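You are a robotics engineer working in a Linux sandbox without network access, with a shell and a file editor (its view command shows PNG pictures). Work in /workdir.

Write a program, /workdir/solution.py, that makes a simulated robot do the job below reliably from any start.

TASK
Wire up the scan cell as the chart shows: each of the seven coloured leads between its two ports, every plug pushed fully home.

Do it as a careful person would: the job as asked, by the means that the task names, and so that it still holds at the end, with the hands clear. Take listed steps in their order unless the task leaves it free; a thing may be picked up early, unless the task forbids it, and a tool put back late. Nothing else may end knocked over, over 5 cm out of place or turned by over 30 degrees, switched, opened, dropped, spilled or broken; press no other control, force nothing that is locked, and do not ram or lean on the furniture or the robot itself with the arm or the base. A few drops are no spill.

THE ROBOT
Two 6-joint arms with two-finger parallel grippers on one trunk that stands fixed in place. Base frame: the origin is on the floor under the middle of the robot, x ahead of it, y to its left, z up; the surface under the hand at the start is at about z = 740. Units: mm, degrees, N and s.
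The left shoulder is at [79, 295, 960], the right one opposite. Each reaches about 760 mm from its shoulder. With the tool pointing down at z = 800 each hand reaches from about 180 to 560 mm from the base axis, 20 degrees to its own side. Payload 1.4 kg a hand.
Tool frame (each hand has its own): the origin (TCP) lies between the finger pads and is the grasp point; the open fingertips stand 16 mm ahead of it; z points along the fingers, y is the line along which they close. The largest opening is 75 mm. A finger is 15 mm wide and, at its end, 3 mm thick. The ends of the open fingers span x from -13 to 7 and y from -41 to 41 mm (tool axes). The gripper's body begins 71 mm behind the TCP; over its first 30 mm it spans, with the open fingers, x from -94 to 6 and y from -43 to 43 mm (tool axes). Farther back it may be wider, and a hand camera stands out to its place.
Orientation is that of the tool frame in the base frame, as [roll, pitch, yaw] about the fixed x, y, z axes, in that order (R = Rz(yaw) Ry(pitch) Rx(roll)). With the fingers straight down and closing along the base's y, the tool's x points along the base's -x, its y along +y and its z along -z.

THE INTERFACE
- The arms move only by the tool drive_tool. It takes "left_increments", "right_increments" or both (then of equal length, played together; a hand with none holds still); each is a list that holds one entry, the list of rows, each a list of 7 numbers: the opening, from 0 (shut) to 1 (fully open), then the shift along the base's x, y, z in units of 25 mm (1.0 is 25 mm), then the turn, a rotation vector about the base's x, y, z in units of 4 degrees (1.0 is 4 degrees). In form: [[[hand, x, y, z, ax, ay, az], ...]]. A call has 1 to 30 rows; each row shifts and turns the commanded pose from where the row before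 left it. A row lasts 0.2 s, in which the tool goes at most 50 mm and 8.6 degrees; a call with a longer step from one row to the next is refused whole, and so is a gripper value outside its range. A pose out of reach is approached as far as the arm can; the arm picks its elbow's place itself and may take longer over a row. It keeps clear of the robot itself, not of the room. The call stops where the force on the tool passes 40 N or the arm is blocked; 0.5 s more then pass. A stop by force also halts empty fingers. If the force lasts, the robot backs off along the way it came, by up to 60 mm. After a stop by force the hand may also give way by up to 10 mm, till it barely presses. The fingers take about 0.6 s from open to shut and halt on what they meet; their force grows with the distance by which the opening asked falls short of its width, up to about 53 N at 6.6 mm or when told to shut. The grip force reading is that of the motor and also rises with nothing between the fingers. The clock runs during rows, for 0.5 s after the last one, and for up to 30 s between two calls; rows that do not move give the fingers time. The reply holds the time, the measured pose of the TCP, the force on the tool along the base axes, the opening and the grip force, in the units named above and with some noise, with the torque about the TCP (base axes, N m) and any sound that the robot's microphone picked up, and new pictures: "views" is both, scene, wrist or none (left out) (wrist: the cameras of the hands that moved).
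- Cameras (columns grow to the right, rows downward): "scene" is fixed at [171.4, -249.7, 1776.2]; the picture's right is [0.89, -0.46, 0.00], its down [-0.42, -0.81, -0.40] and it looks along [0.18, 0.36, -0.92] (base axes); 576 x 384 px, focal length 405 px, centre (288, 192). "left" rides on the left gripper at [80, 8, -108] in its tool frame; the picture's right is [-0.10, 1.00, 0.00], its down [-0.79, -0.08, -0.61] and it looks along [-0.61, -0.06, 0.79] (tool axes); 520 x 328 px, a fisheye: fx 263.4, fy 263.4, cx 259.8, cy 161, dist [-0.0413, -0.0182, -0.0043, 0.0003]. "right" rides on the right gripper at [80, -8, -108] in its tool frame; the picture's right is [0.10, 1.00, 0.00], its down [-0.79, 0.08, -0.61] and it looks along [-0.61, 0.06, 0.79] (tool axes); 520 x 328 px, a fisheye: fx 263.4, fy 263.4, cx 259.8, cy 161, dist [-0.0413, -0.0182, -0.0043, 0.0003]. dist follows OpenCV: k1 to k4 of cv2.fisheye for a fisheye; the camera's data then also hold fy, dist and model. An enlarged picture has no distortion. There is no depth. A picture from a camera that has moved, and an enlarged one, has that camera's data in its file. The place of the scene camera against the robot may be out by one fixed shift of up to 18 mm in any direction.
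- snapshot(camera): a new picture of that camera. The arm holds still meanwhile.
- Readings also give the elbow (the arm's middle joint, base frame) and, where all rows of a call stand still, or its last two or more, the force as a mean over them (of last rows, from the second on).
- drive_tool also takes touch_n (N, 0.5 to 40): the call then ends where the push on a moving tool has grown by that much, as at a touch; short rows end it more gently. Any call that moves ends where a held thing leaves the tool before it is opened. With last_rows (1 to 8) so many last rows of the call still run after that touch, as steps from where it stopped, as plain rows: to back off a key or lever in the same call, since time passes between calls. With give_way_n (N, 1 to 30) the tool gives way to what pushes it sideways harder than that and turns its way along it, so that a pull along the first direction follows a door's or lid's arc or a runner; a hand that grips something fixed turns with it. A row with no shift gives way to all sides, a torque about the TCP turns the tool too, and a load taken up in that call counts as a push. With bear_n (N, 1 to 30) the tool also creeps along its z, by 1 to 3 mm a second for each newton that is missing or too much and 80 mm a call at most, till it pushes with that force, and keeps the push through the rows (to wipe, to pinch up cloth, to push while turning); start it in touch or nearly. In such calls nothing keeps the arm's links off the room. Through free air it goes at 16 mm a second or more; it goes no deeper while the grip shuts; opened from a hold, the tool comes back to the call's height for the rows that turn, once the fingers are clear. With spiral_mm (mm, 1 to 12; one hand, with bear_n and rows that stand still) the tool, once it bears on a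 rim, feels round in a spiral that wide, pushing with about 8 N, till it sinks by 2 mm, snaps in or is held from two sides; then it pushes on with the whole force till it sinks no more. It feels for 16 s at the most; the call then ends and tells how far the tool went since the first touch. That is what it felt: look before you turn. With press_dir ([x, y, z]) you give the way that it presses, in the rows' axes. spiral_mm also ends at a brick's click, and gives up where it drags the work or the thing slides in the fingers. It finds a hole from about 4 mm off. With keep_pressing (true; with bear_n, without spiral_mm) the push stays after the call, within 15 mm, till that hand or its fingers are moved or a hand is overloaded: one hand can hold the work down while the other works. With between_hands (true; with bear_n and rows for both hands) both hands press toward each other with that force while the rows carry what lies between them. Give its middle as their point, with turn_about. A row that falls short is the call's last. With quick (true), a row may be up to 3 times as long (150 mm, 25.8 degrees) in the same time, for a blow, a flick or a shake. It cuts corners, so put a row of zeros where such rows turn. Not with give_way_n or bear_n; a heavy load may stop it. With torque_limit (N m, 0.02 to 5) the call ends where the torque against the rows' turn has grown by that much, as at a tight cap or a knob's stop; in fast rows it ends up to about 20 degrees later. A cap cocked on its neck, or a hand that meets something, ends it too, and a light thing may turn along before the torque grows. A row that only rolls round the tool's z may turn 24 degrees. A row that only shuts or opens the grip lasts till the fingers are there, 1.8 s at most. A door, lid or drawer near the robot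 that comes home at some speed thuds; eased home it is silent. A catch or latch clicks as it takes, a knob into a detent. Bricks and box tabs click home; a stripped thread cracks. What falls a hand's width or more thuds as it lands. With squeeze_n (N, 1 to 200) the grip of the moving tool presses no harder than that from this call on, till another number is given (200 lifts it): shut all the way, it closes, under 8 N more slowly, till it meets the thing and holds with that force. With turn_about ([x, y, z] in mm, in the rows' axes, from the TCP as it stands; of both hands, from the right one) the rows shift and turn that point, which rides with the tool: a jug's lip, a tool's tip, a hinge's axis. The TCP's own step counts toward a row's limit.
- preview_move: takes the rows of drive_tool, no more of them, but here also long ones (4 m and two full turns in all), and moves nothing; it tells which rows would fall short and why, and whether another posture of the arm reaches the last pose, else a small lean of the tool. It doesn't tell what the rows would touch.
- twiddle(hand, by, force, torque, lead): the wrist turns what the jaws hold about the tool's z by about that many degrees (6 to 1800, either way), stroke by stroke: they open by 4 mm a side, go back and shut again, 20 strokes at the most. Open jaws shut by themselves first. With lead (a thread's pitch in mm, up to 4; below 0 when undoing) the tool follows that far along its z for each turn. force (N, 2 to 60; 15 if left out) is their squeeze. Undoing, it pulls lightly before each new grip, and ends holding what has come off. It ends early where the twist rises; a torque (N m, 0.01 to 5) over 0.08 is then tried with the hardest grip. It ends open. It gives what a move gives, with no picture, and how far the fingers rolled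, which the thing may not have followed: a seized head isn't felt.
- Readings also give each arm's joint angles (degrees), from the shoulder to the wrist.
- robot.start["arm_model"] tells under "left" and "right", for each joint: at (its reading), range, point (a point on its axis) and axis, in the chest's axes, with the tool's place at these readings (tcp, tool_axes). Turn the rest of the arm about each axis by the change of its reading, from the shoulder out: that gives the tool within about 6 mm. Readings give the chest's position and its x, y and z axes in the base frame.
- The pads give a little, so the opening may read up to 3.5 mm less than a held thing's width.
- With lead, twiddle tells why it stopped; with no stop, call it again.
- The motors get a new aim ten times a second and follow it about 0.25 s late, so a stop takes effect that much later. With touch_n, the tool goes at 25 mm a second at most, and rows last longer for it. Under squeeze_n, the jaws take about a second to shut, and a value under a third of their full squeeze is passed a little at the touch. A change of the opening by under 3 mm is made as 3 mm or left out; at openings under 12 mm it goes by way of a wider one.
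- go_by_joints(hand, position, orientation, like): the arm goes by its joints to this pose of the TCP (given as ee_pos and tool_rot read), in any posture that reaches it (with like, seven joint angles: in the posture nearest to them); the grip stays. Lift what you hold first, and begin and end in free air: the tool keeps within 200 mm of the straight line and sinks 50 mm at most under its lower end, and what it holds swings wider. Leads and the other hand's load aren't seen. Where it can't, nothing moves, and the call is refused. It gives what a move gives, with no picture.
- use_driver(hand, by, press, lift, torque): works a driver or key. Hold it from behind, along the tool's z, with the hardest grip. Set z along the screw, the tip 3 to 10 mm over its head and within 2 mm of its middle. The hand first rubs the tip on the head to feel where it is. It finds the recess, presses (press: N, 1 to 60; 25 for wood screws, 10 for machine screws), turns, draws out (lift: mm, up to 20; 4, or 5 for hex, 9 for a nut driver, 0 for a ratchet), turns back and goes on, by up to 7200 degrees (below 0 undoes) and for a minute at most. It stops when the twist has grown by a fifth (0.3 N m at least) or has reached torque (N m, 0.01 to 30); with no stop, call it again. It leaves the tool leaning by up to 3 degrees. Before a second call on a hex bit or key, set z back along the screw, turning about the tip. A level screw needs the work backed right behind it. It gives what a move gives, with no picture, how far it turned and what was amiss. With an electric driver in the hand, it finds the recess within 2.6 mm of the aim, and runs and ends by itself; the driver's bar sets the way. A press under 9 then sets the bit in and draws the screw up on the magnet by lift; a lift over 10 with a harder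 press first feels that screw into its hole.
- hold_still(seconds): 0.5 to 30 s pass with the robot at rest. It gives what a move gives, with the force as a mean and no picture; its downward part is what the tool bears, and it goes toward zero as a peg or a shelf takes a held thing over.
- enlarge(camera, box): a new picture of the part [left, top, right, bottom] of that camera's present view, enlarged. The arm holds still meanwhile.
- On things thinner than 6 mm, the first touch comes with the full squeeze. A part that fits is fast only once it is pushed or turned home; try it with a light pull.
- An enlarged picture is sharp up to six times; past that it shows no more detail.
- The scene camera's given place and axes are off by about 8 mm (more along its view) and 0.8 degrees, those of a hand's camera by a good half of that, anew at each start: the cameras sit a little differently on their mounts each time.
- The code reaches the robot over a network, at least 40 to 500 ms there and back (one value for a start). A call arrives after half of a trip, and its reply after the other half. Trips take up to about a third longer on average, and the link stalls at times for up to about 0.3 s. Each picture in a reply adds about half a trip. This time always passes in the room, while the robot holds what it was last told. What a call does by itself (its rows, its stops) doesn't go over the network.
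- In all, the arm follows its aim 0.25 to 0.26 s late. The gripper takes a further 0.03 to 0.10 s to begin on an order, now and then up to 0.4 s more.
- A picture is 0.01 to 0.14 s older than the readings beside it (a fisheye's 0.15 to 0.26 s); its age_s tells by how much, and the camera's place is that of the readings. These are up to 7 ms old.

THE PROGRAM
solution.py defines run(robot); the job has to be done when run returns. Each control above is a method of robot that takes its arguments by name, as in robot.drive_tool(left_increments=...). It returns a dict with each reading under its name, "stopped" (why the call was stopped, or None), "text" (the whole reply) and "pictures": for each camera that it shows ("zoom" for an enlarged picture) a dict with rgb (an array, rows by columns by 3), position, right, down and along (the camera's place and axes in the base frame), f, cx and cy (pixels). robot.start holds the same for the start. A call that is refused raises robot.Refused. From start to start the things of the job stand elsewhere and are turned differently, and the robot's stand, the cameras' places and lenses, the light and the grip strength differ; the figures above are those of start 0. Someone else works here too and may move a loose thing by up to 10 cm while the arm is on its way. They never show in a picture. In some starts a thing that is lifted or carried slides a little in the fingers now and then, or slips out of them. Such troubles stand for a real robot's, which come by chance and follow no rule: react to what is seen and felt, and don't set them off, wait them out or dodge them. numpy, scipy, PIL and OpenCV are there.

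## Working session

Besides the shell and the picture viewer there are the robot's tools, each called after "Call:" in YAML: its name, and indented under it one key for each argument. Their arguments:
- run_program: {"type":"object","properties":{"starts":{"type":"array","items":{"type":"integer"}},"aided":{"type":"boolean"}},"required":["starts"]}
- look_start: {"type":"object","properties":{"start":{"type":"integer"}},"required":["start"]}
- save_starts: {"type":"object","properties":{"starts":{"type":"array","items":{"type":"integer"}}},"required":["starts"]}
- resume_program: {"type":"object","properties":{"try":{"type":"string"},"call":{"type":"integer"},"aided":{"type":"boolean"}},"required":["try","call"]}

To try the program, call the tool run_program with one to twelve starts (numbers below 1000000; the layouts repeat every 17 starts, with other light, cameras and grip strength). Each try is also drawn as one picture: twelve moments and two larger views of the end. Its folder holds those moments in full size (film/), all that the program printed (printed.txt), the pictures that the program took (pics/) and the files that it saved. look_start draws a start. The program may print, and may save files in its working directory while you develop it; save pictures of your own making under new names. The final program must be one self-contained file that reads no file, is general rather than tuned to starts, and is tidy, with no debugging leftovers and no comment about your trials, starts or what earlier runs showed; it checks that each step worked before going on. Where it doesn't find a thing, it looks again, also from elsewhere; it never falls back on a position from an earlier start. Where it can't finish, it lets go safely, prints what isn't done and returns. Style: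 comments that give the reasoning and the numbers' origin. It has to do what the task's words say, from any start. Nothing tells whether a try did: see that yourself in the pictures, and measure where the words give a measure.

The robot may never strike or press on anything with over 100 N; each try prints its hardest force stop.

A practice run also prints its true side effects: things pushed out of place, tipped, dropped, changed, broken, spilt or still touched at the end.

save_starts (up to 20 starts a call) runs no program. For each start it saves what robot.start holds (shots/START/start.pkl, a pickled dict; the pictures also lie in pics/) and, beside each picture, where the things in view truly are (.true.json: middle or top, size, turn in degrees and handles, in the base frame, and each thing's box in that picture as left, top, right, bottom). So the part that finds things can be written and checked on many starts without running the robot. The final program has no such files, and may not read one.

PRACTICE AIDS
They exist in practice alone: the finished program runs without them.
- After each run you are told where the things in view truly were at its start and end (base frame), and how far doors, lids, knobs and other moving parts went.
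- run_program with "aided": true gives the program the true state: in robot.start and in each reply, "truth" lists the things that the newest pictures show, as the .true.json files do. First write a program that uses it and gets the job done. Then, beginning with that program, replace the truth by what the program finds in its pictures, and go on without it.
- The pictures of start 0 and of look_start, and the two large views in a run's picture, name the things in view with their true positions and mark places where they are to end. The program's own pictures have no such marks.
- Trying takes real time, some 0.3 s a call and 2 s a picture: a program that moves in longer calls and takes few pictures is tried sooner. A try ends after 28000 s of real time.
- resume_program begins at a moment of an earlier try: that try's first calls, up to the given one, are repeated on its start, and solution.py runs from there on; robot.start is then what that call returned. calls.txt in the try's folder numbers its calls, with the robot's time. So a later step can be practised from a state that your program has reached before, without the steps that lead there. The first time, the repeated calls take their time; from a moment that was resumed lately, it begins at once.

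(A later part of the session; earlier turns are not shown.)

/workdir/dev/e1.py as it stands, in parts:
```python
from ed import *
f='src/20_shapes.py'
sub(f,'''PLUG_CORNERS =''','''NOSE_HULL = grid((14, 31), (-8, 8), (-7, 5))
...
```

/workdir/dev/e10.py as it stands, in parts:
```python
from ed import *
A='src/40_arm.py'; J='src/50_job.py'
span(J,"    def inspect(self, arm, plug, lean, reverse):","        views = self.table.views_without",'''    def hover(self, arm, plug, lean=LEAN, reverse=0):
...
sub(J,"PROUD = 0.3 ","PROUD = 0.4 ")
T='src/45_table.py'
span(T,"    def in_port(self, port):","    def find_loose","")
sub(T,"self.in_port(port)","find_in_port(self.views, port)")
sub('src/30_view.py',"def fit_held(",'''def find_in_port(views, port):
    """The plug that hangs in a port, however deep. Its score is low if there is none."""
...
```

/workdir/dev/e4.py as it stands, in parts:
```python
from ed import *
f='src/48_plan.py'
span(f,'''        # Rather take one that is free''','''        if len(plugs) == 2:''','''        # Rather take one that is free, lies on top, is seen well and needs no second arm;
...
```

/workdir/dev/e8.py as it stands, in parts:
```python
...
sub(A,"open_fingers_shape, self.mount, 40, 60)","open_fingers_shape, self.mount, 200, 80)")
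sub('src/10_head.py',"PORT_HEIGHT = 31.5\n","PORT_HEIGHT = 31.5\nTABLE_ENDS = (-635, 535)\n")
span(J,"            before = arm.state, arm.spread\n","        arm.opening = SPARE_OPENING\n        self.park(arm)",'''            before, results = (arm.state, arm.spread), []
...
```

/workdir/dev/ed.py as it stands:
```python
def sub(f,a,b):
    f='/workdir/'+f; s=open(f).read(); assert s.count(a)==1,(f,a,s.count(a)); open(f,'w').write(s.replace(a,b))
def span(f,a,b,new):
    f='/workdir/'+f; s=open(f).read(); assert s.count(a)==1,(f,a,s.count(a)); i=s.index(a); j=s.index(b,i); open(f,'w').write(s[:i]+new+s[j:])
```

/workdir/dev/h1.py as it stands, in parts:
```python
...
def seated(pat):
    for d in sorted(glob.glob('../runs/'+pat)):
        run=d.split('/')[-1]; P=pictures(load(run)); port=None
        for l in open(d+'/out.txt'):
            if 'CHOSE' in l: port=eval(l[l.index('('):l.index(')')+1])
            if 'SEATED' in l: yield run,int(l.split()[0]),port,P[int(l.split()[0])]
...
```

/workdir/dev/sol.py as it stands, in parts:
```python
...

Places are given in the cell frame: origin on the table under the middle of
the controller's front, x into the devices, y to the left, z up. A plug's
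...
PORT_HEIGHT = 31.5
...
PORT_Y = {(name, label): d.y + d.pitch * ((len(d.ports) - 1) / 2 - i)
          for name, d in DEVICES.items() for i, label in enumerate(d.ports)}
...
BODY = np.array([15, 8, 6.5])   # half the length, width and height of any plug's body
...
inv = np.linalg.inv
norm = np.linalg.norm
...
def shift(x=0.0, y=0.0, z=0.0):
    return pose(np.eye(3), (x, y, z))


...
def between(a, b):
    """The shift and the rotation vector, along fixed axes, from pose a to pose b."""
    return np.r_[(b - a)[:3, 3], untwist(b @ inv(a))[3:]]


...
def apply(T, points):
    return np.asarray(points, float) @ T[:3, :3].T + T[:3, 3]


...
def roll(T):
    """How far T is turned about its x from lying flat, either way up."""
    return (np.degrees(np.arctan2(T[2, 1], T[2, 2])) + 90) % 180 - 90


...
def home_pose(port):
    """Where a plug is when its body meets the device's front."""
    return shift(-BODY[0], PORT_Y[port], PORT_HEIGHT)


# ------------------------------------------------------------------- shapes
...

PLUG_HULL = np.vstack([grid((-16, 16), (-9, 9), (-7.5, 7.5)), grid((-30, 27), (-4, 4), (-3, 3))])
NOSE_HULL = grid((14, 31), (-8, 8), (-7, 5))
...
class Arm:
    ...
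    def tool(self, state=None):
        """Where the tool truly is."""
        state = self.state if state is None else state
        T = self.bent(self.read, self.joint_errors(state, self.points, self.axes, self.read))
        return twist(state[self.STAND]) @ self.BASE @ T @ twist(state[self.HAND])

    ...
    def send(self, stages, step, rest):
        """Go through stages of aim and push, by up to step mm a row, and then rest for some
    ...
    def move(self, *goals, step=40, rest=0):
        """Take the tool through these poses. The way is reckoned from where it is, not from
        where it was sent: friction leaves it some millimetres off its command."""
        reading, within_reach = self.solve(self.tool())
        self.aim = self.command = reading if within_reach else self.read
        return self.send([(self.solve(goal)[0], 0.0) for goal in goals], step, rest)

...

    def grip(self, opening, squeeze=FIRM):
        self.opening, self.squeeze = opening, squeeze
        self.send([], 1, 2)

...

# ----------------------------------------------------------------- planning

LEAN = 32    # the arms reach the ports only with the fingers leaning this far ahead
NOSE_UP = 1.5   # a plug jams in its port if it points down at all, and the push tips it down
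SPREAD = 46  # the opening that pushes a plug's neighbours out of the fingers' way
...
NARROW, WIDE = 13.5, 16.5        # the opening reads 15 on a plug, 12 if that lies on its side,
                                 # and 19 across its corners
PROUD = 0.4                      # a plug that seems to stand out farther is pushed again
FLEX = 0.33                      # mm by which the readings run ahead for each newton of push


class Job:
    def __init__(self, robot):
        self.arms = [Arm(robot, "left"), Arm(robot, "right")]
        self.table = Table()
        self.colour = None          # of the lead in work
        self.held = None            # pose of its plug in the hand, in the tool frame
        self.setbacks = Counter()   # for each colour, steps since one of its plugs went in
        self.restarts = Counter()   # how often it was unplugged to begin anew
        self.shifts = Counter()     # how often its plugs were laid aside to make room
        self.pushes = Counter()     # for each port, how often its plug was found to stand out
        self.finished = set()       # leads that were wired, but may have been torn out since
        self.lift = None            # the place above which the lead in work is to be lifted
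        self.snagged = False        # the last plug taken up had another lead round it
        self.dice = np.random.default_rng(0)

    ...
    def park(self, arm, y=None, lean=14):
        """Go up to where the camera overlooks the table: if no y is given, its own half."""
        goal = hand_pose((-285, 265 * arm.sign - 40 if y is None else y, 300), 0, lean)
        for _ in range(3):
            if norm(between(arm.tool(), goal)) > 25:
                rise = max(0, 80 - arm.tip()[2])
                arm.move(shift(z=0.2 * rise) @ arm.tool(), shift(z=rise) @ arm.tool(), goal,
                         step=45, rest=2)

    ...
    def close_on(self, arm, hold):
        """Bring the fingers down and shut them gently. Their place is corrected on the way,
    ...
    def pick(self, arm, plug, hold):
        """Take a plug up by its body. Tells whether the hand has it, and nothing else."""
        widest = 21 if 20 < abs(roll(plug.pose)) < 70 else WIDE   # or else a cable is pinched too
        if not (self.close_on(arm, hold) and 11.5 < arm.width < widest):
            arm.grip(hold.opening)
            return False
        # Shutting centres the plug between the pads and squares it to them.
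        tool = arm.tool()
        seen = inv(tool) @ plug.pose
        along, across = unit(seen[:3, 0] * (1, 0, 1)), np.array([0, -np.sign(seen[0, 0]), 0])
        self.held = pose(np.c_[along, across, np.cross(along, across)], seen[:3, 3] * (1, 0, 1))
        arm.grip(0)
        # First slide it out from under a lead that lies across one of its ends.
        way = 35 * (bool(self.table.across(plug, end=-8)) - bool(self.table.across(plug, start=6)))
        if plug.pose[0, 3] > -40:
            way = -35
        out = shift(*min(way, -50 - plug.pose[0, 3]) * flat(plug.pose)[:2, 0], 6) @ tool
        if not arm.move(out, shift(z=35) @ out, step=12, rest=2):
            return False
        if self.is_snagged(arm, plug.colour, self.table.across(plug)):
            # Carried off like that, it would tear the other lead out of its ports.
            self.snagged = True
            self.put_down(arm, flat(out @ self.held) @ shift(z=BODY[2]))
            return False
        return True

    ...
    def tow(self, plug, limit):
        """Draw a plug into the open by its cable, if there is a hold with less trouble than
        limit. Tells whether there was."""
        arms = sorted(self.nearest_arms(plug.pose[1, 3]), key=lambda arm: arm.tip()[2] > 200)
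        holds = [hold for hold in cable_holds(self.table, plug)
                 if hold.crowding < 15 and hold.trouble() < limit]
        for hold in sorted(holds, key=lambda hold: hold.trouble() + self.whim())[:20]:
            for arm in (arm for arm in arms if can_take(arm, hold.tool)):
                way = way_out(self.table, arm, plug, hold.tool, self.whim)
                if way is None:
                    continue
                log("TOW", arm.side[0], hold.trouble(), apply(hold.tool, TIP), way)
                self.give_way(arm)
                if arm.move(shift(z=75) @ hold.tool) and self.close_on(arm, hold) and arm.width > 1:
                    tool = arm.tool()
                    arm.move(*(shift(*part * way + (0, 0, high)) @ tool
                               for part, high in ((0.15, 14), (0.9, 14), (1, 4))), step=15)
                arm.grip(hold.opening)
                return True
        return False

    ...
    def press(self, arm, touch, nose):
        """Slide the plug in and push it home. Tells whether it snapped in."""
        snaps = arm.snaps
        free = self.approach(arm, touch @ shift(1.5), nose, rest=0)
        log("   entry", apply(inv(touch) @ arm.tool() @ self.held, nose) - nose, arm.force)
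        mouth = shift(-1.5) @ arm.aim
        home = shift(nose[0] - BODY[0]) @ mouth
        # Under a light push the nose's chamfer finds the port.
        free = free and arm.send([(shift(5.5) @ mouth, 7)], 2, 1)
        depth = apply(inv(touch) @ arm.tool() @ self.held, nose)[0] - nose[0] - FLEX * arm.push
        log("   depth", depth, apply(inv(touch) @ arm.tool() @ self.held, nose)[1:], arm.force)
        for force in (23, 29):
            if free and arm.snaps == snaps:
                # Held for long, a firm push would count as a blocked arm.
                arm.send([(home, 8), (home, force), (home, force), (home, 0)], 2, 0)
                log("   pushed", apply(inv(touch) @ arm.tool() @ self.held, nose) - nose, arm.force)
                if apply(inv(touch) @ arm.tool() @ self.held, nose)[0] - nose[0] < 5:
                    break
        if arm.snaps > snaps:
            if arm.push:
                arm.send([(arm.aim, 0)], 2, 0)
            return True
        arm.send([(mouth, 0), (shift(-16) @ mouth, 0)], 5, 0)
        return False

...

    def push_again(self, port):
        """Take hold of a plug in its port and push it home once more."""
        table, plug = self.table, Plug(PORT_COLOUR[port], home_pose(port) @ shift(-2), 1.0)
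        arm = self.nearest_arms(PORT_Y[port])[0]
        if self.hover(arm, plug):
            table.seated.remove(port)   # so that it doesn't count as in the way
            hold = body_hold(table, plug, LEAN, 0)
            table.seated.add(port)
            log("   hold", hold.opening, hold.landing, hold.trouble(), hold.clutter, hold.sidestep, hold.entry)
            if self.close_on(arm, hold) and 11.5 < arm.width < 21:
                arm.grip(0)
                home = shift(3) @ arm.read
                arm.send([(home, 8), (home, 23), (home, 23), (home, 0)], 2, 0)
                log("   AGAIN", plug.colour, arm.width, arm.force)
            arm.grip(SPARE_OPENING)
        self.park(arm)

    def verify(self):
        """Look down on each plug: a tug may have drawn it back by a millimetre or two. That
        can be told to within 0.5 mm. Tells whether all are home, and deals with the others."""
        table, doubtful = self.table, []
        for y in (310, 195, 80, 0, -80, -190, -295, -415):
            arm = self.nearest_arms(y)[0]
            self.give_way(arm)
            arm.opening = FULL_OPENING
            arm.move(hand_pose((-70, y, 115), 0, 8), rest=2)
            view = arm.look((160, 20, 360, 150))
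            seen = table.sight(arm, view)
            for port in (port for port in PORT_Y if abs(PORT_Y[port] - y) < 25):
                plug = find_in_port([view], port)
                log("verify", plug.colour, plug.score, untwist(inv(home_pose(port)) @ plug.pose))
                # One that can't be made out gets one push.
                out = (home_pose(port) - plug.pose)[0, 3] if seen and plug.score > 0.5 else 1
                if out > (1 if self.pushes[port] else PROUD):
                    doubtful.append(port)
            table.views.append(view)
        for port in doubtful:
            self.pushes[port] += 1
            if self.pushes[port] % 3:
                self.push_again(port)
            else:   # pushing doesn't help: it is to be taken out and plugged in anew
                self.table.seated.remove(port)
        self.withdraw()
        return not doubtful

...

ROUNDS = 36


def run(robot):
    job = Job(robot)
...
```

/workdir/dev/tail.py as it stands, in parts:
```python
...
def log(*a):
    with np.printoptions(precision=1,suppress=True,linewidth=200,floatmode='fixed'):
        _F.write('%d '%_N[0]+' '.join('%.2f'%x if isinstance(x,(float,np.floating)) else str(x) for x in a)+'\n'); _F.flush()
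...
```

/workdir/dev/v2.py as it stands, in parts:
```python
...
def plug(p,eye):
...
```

```bash
cd /workdir/dev; cat > e11.py <<'E'
from ed import *
H='src/10_head.py'; A='src/40_arm.py'; J='src/50_job.py'; T='src/45_table.py'; P='src/48_plan.py'; V='src/30_view.py'; S='src/20_shapes.py'
sub(H,'''Places are given in the cell''','''Each round looks at the whole table anew and then deals with one plug, so a
plug that was moved, has slipped or was torn out is simply found again. At the
end every plug's depth is measured, and any that stands out is pushed again.

Places are given in the cell''')
sub(H,'''    return shift(-BODY[0], PORT_Y[port], PORT_HEIGHT)

''','''    return shift(-BODY[0], PORT_Y[port], PORT_HEIGHT)

''')
sub(S,'''PLUG_HULL = ''','''# Points in a plug's frame: round all of it, round its nose, at its body's corners,
# inside what has the lead's colour, and on the first of its cable.
PLUG_HULL = ''')
sub(J,"PROUD = 0.4                      # a plug that seems to stand out farther is pushed again\n","")
span(J,"FLEX = 0.33 ","\n\nclass Job",'''PLUG_WIDTHS = (11.5, 21)         # so outside these the fingers have missed it, or have more
PUSHES = (23, 29)                # a push fit takes up to 24 N
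ROUNDS = 60                      # 14 plugs, and three times that for handing over and mishaps
''')
sub(J,"ROUNDS = 36\n\n\n","")
sub(J,'''                arm.move(shift(z=0.2 * rise) @ arm.tool(), shift(z=rise) @ arm.tool(), goal,
                         step=45, rest=2)''','''                # From among the leads go slowly, in case one has caught on the hand.
                arm.move(shift(z=0.2 * rise) @ arm.tool(), shift(z=rise) @ arm.tool(), goal,
                         step=25 if rise else 45, rest=2)''')
sub(J,'''        widest = 21 if 20 < abs(roll(plug.pose)) < 70 else WIDE   # or else a cable is pinched too
        if not (self.close_on(arm, hold) and 11.5 < arm.width < widest):''',
'''        widest = PLUG_WIDTHS[1] if 20 < abs(roll(plug.pose)) < 70 else WIDE
        if not (self.close_on(arm, hold) and PLUG_WIDTHS[0] < arm.width < widest):''')
sub(J,'''                    arm.move(*(shift(*part * way + (0, 0, high)) @ tool
                               for part, high in ((0.15, 14), (0.9, 14), (1, 4))), step=15)
''','''                    path = [shift(*part * way + (0, 0, high)) @ tool
                            for part, high in ((0.15, 14), (0.9, 14), (1, 4))]
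                    arm.move(*path, step=15)
                    if norm(between(arm.tool(), path[-1])) > 30:   # held back: slacken the cable
                        arm.move(path[0], step=15)
''')
span(J,"        depth = apply(inv(touch)","        if arm.snaps > snaps:",'''        log("   depth", apply(inv(touch) @ arm.tool() @ self.held, nose) - nose, arm.force)
        for force in PUSHES:
            if free and arm.snaps == snaps:
                arm.shove(home, force)
                log("   pushed", apply(inv(touch) @ arm.tool() @ self.held, nose) - nose, arm.force)
                # The readings run up to 5 mm ahead: with less, the nose stands beside the port.
                free = apply(inv(touch) @ arm.tool() @ self.held, nose)[0] - nose[0] >= 5
''')
sub(A,'''    def grip(self''','''    def shove(self, aim, force):
        """Push at the devices for a moment. Held for long, that would count as a blocked arm."""
        self.send([(aim, 8), (aim, force), (aim, force), (aim, 0)], 2, 0)

    def grip(self''')
sub(J,'''and 11.5 < arm.width < 21:
                arm.grip(0)
                home = shift(3) @ arm.read
                arm.send([(home, 8), (home, 23), (home, 23), (home, 0)], 2, 0)
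''','''and PLUG_WIDTHS[0] < arm.width < PLUG_WIDTHS[1]:
                arm.grip(0)
                arm.shove(shift(3) @ arm.read, force)
''')
sub(J,"def push_again(self, port):","def push_again(self, port, force):")
sub(J,'''            self.pushes[port] += 1
            if self.pushes[port] % 3:
                self.push_again(port)
            else:   # pushing doesn't help: it is to be taken out and plugged in anew
                self.table.seated.remove(port)
''','''            if self.pushes[port] < len(PUSHES):
                self.push_again(port, PUSHES[self.pushes[port]])
                self.pushes[port] += 1
            else:   # pushing doesn't help: it is to be taken out and plugged in anew
                table.seated.remove(port)
                self.pushes[port] = 0
''')
sub(J,"else PROUD):","else 0.2):")
sub(J,"how often its plug was found to stand out","how often its plug was pushed again")
sub(P,'''# ----------------------------------------------------------------- planning
''','''# ----------------------------------------------------------------- planning
# Choices are made by adding up costs. About 10 stands for one more handling of
# a plug, and 30 or more for something that is likely to go wrong.
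''')
E
python3 e11.py; cd ..; cat > build.sh <<'E'
#!/bin/bash
cd /workdir
python3 - "$@" <<'P'
import sys,glob,re
src='\n\n\n'.join(open(f).read().strip('\n') for f in sorted(glob.glob('src/*.py')))+'\n'
open('dev/sol.py','w').write(src)
if sys.argv[1:]: out=src+''.join(open(f).read() for f in ['dev/tail.py']+sys.argv[1:])
else: out=re.sub(r'(?m)^ +log\(.*\n','',src)
open('solution.py','w').write(out)
P
python3 -m py_compile solution.py; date
E
bash build.sh; wc -l solution.py; awk 'length>100{print FILENAME": "FNR": "length}' solution.py | wc -l; awk 'length>100{print FNR": "$0}' solution.py; grep -n "log" solution.py
```

```text
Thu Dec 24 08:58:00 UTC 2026
1998 solution.py
25
500:         for rows in np.array_split(np.arange(len(value)), 5):   # the table's scale changes with the row
603:             varied = [view.project(apply(place(offset + step), places)) for step in 0.01 * np.eye(6)]
641:         sights = [(view, view.layer(colour).sharp, lambda x, T=inv(view.camera) @ guess: T @ twist(x),
658:     lying = fit_plug(views, colour, [flat(view.raised(T, BODY[2])) @ shift(z=BODY[2]) for T in found],
666:     tilted = fit_plug(views, colour, [T @ turn(x=roll) for T in starts[:4] for roll in (0, 45, 90, -45)],
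692:         return cv2.mean(votes, inside)[0] * cv2.countNonZero(inside) / (300 * view.scale(expected) ** 2)
725:             parts = cv2.connectedComponents(cv2.dilate(mask * (plane[..., 0] < -20), np.ones((9, 9))))[1]
1084:         return np.max([occupied(self.views, colour, points) for colour in LEADS if colour != own], 0)
1098:         plane = grid(range(-340, -45), plug.pose[1, 3] + np.arange(-400, 400), 4).reshape(295, 800, 3)
1100:         possible = sum(norm(plane - end, axis=2) for end in (plug.pose[:3, 3], self.other_end(plug))) < 470
1143:             gaps += [box_distance(local, -BODY, BODY), box_distance(local, (-26, -4, -3), (26, 4, 3))]
1259:         cost = (0.3 * min(body_hold(table, plug, LEAN, 0).trouble(), 30) + 5 * bool(table.across(plug))
1313:             holds.append(Hold(goal, opening, sidestep, 0, opening, near + path + 0.15 * abs(sidestep),
1387:     if len(table.open_ports(plug.colour)) == 1:   # far back or far off, the lead would be under strain
1408:                 can_take(other, grasp(place @ shift(10, -20 * other.sign) @ turn(z=25 * other.sign)))
1420:     """Places to lay a plug at, so that the leads that come earlier won't bury it, and their costs."""
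1430:                    + 0.03 * norm(spots - start, axis=1) + 0.1 * np.abs(norm(spots - bend, axis=1) - 240)
1441:         buried = np.array([[enclosing(first, plug.pose[:3, 3]) > 0.5 for plug in plugs] for first in earlier])
1674:         self.table.loose = [twin, *(other for other in self.table.loose if other.colour != plug.colour)]
1713:         for angle, aside in product((first, -first) if self.wrong_way_round(arm) else (), (0, 40, 80)):
1822:             if not arm.move(shift(-25, 0, 20) @ aim @ inv(self.held), show @ inv(self.held), rest=2):
1861:             if self.setbacks[plug.colour] > 2:   # it hasn't just been moved, but is hard to make out
1881:         if self.take(arm, plug, LEAN, 0) and arm.move(shift(z=35) @ place @ inv(self.held), step=20):
1922:             self.lift = np.mean([*table.crossings(plug).values(), apply(flat(plug.pose), (-150, 0, 0))], 0)
1985:             order = choose_order(self.table, lambda colour: self.setbacks[colour] + 3 * self.restarts[colour])
503:            ground[rows] = cv2.morphologyEx(smooth, cv2.MORPH_CLOSE, np.ones((size, size)))[rows]
721:        closed = cv2.morphologyEx(mask, cv2.MORPH_CLOSE, np.ones((7, 7)))
1126:    mask = cv2.morphologyEx(np.uint8(mask), cv2.MORPH_OPEN, np.ones((2, 2)))
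```

```bash
cd /workdir && ls && wc -l src/* solution.py && awk 'length>100' solution.py | wc -l
```

```text
__pycache__
build.sh
dev
old
pics
runs
shots
solution.py
src
start0
tmp
   180 src/10_head.py
   206 src/20_shapes.py
   349 src/30_view.py
   272 src/40_arm.py
   136 src/45_table.py
   361 src/48_plan.py
   516 src/50_job.py
  1998 solution.py
  4018 total
25
```

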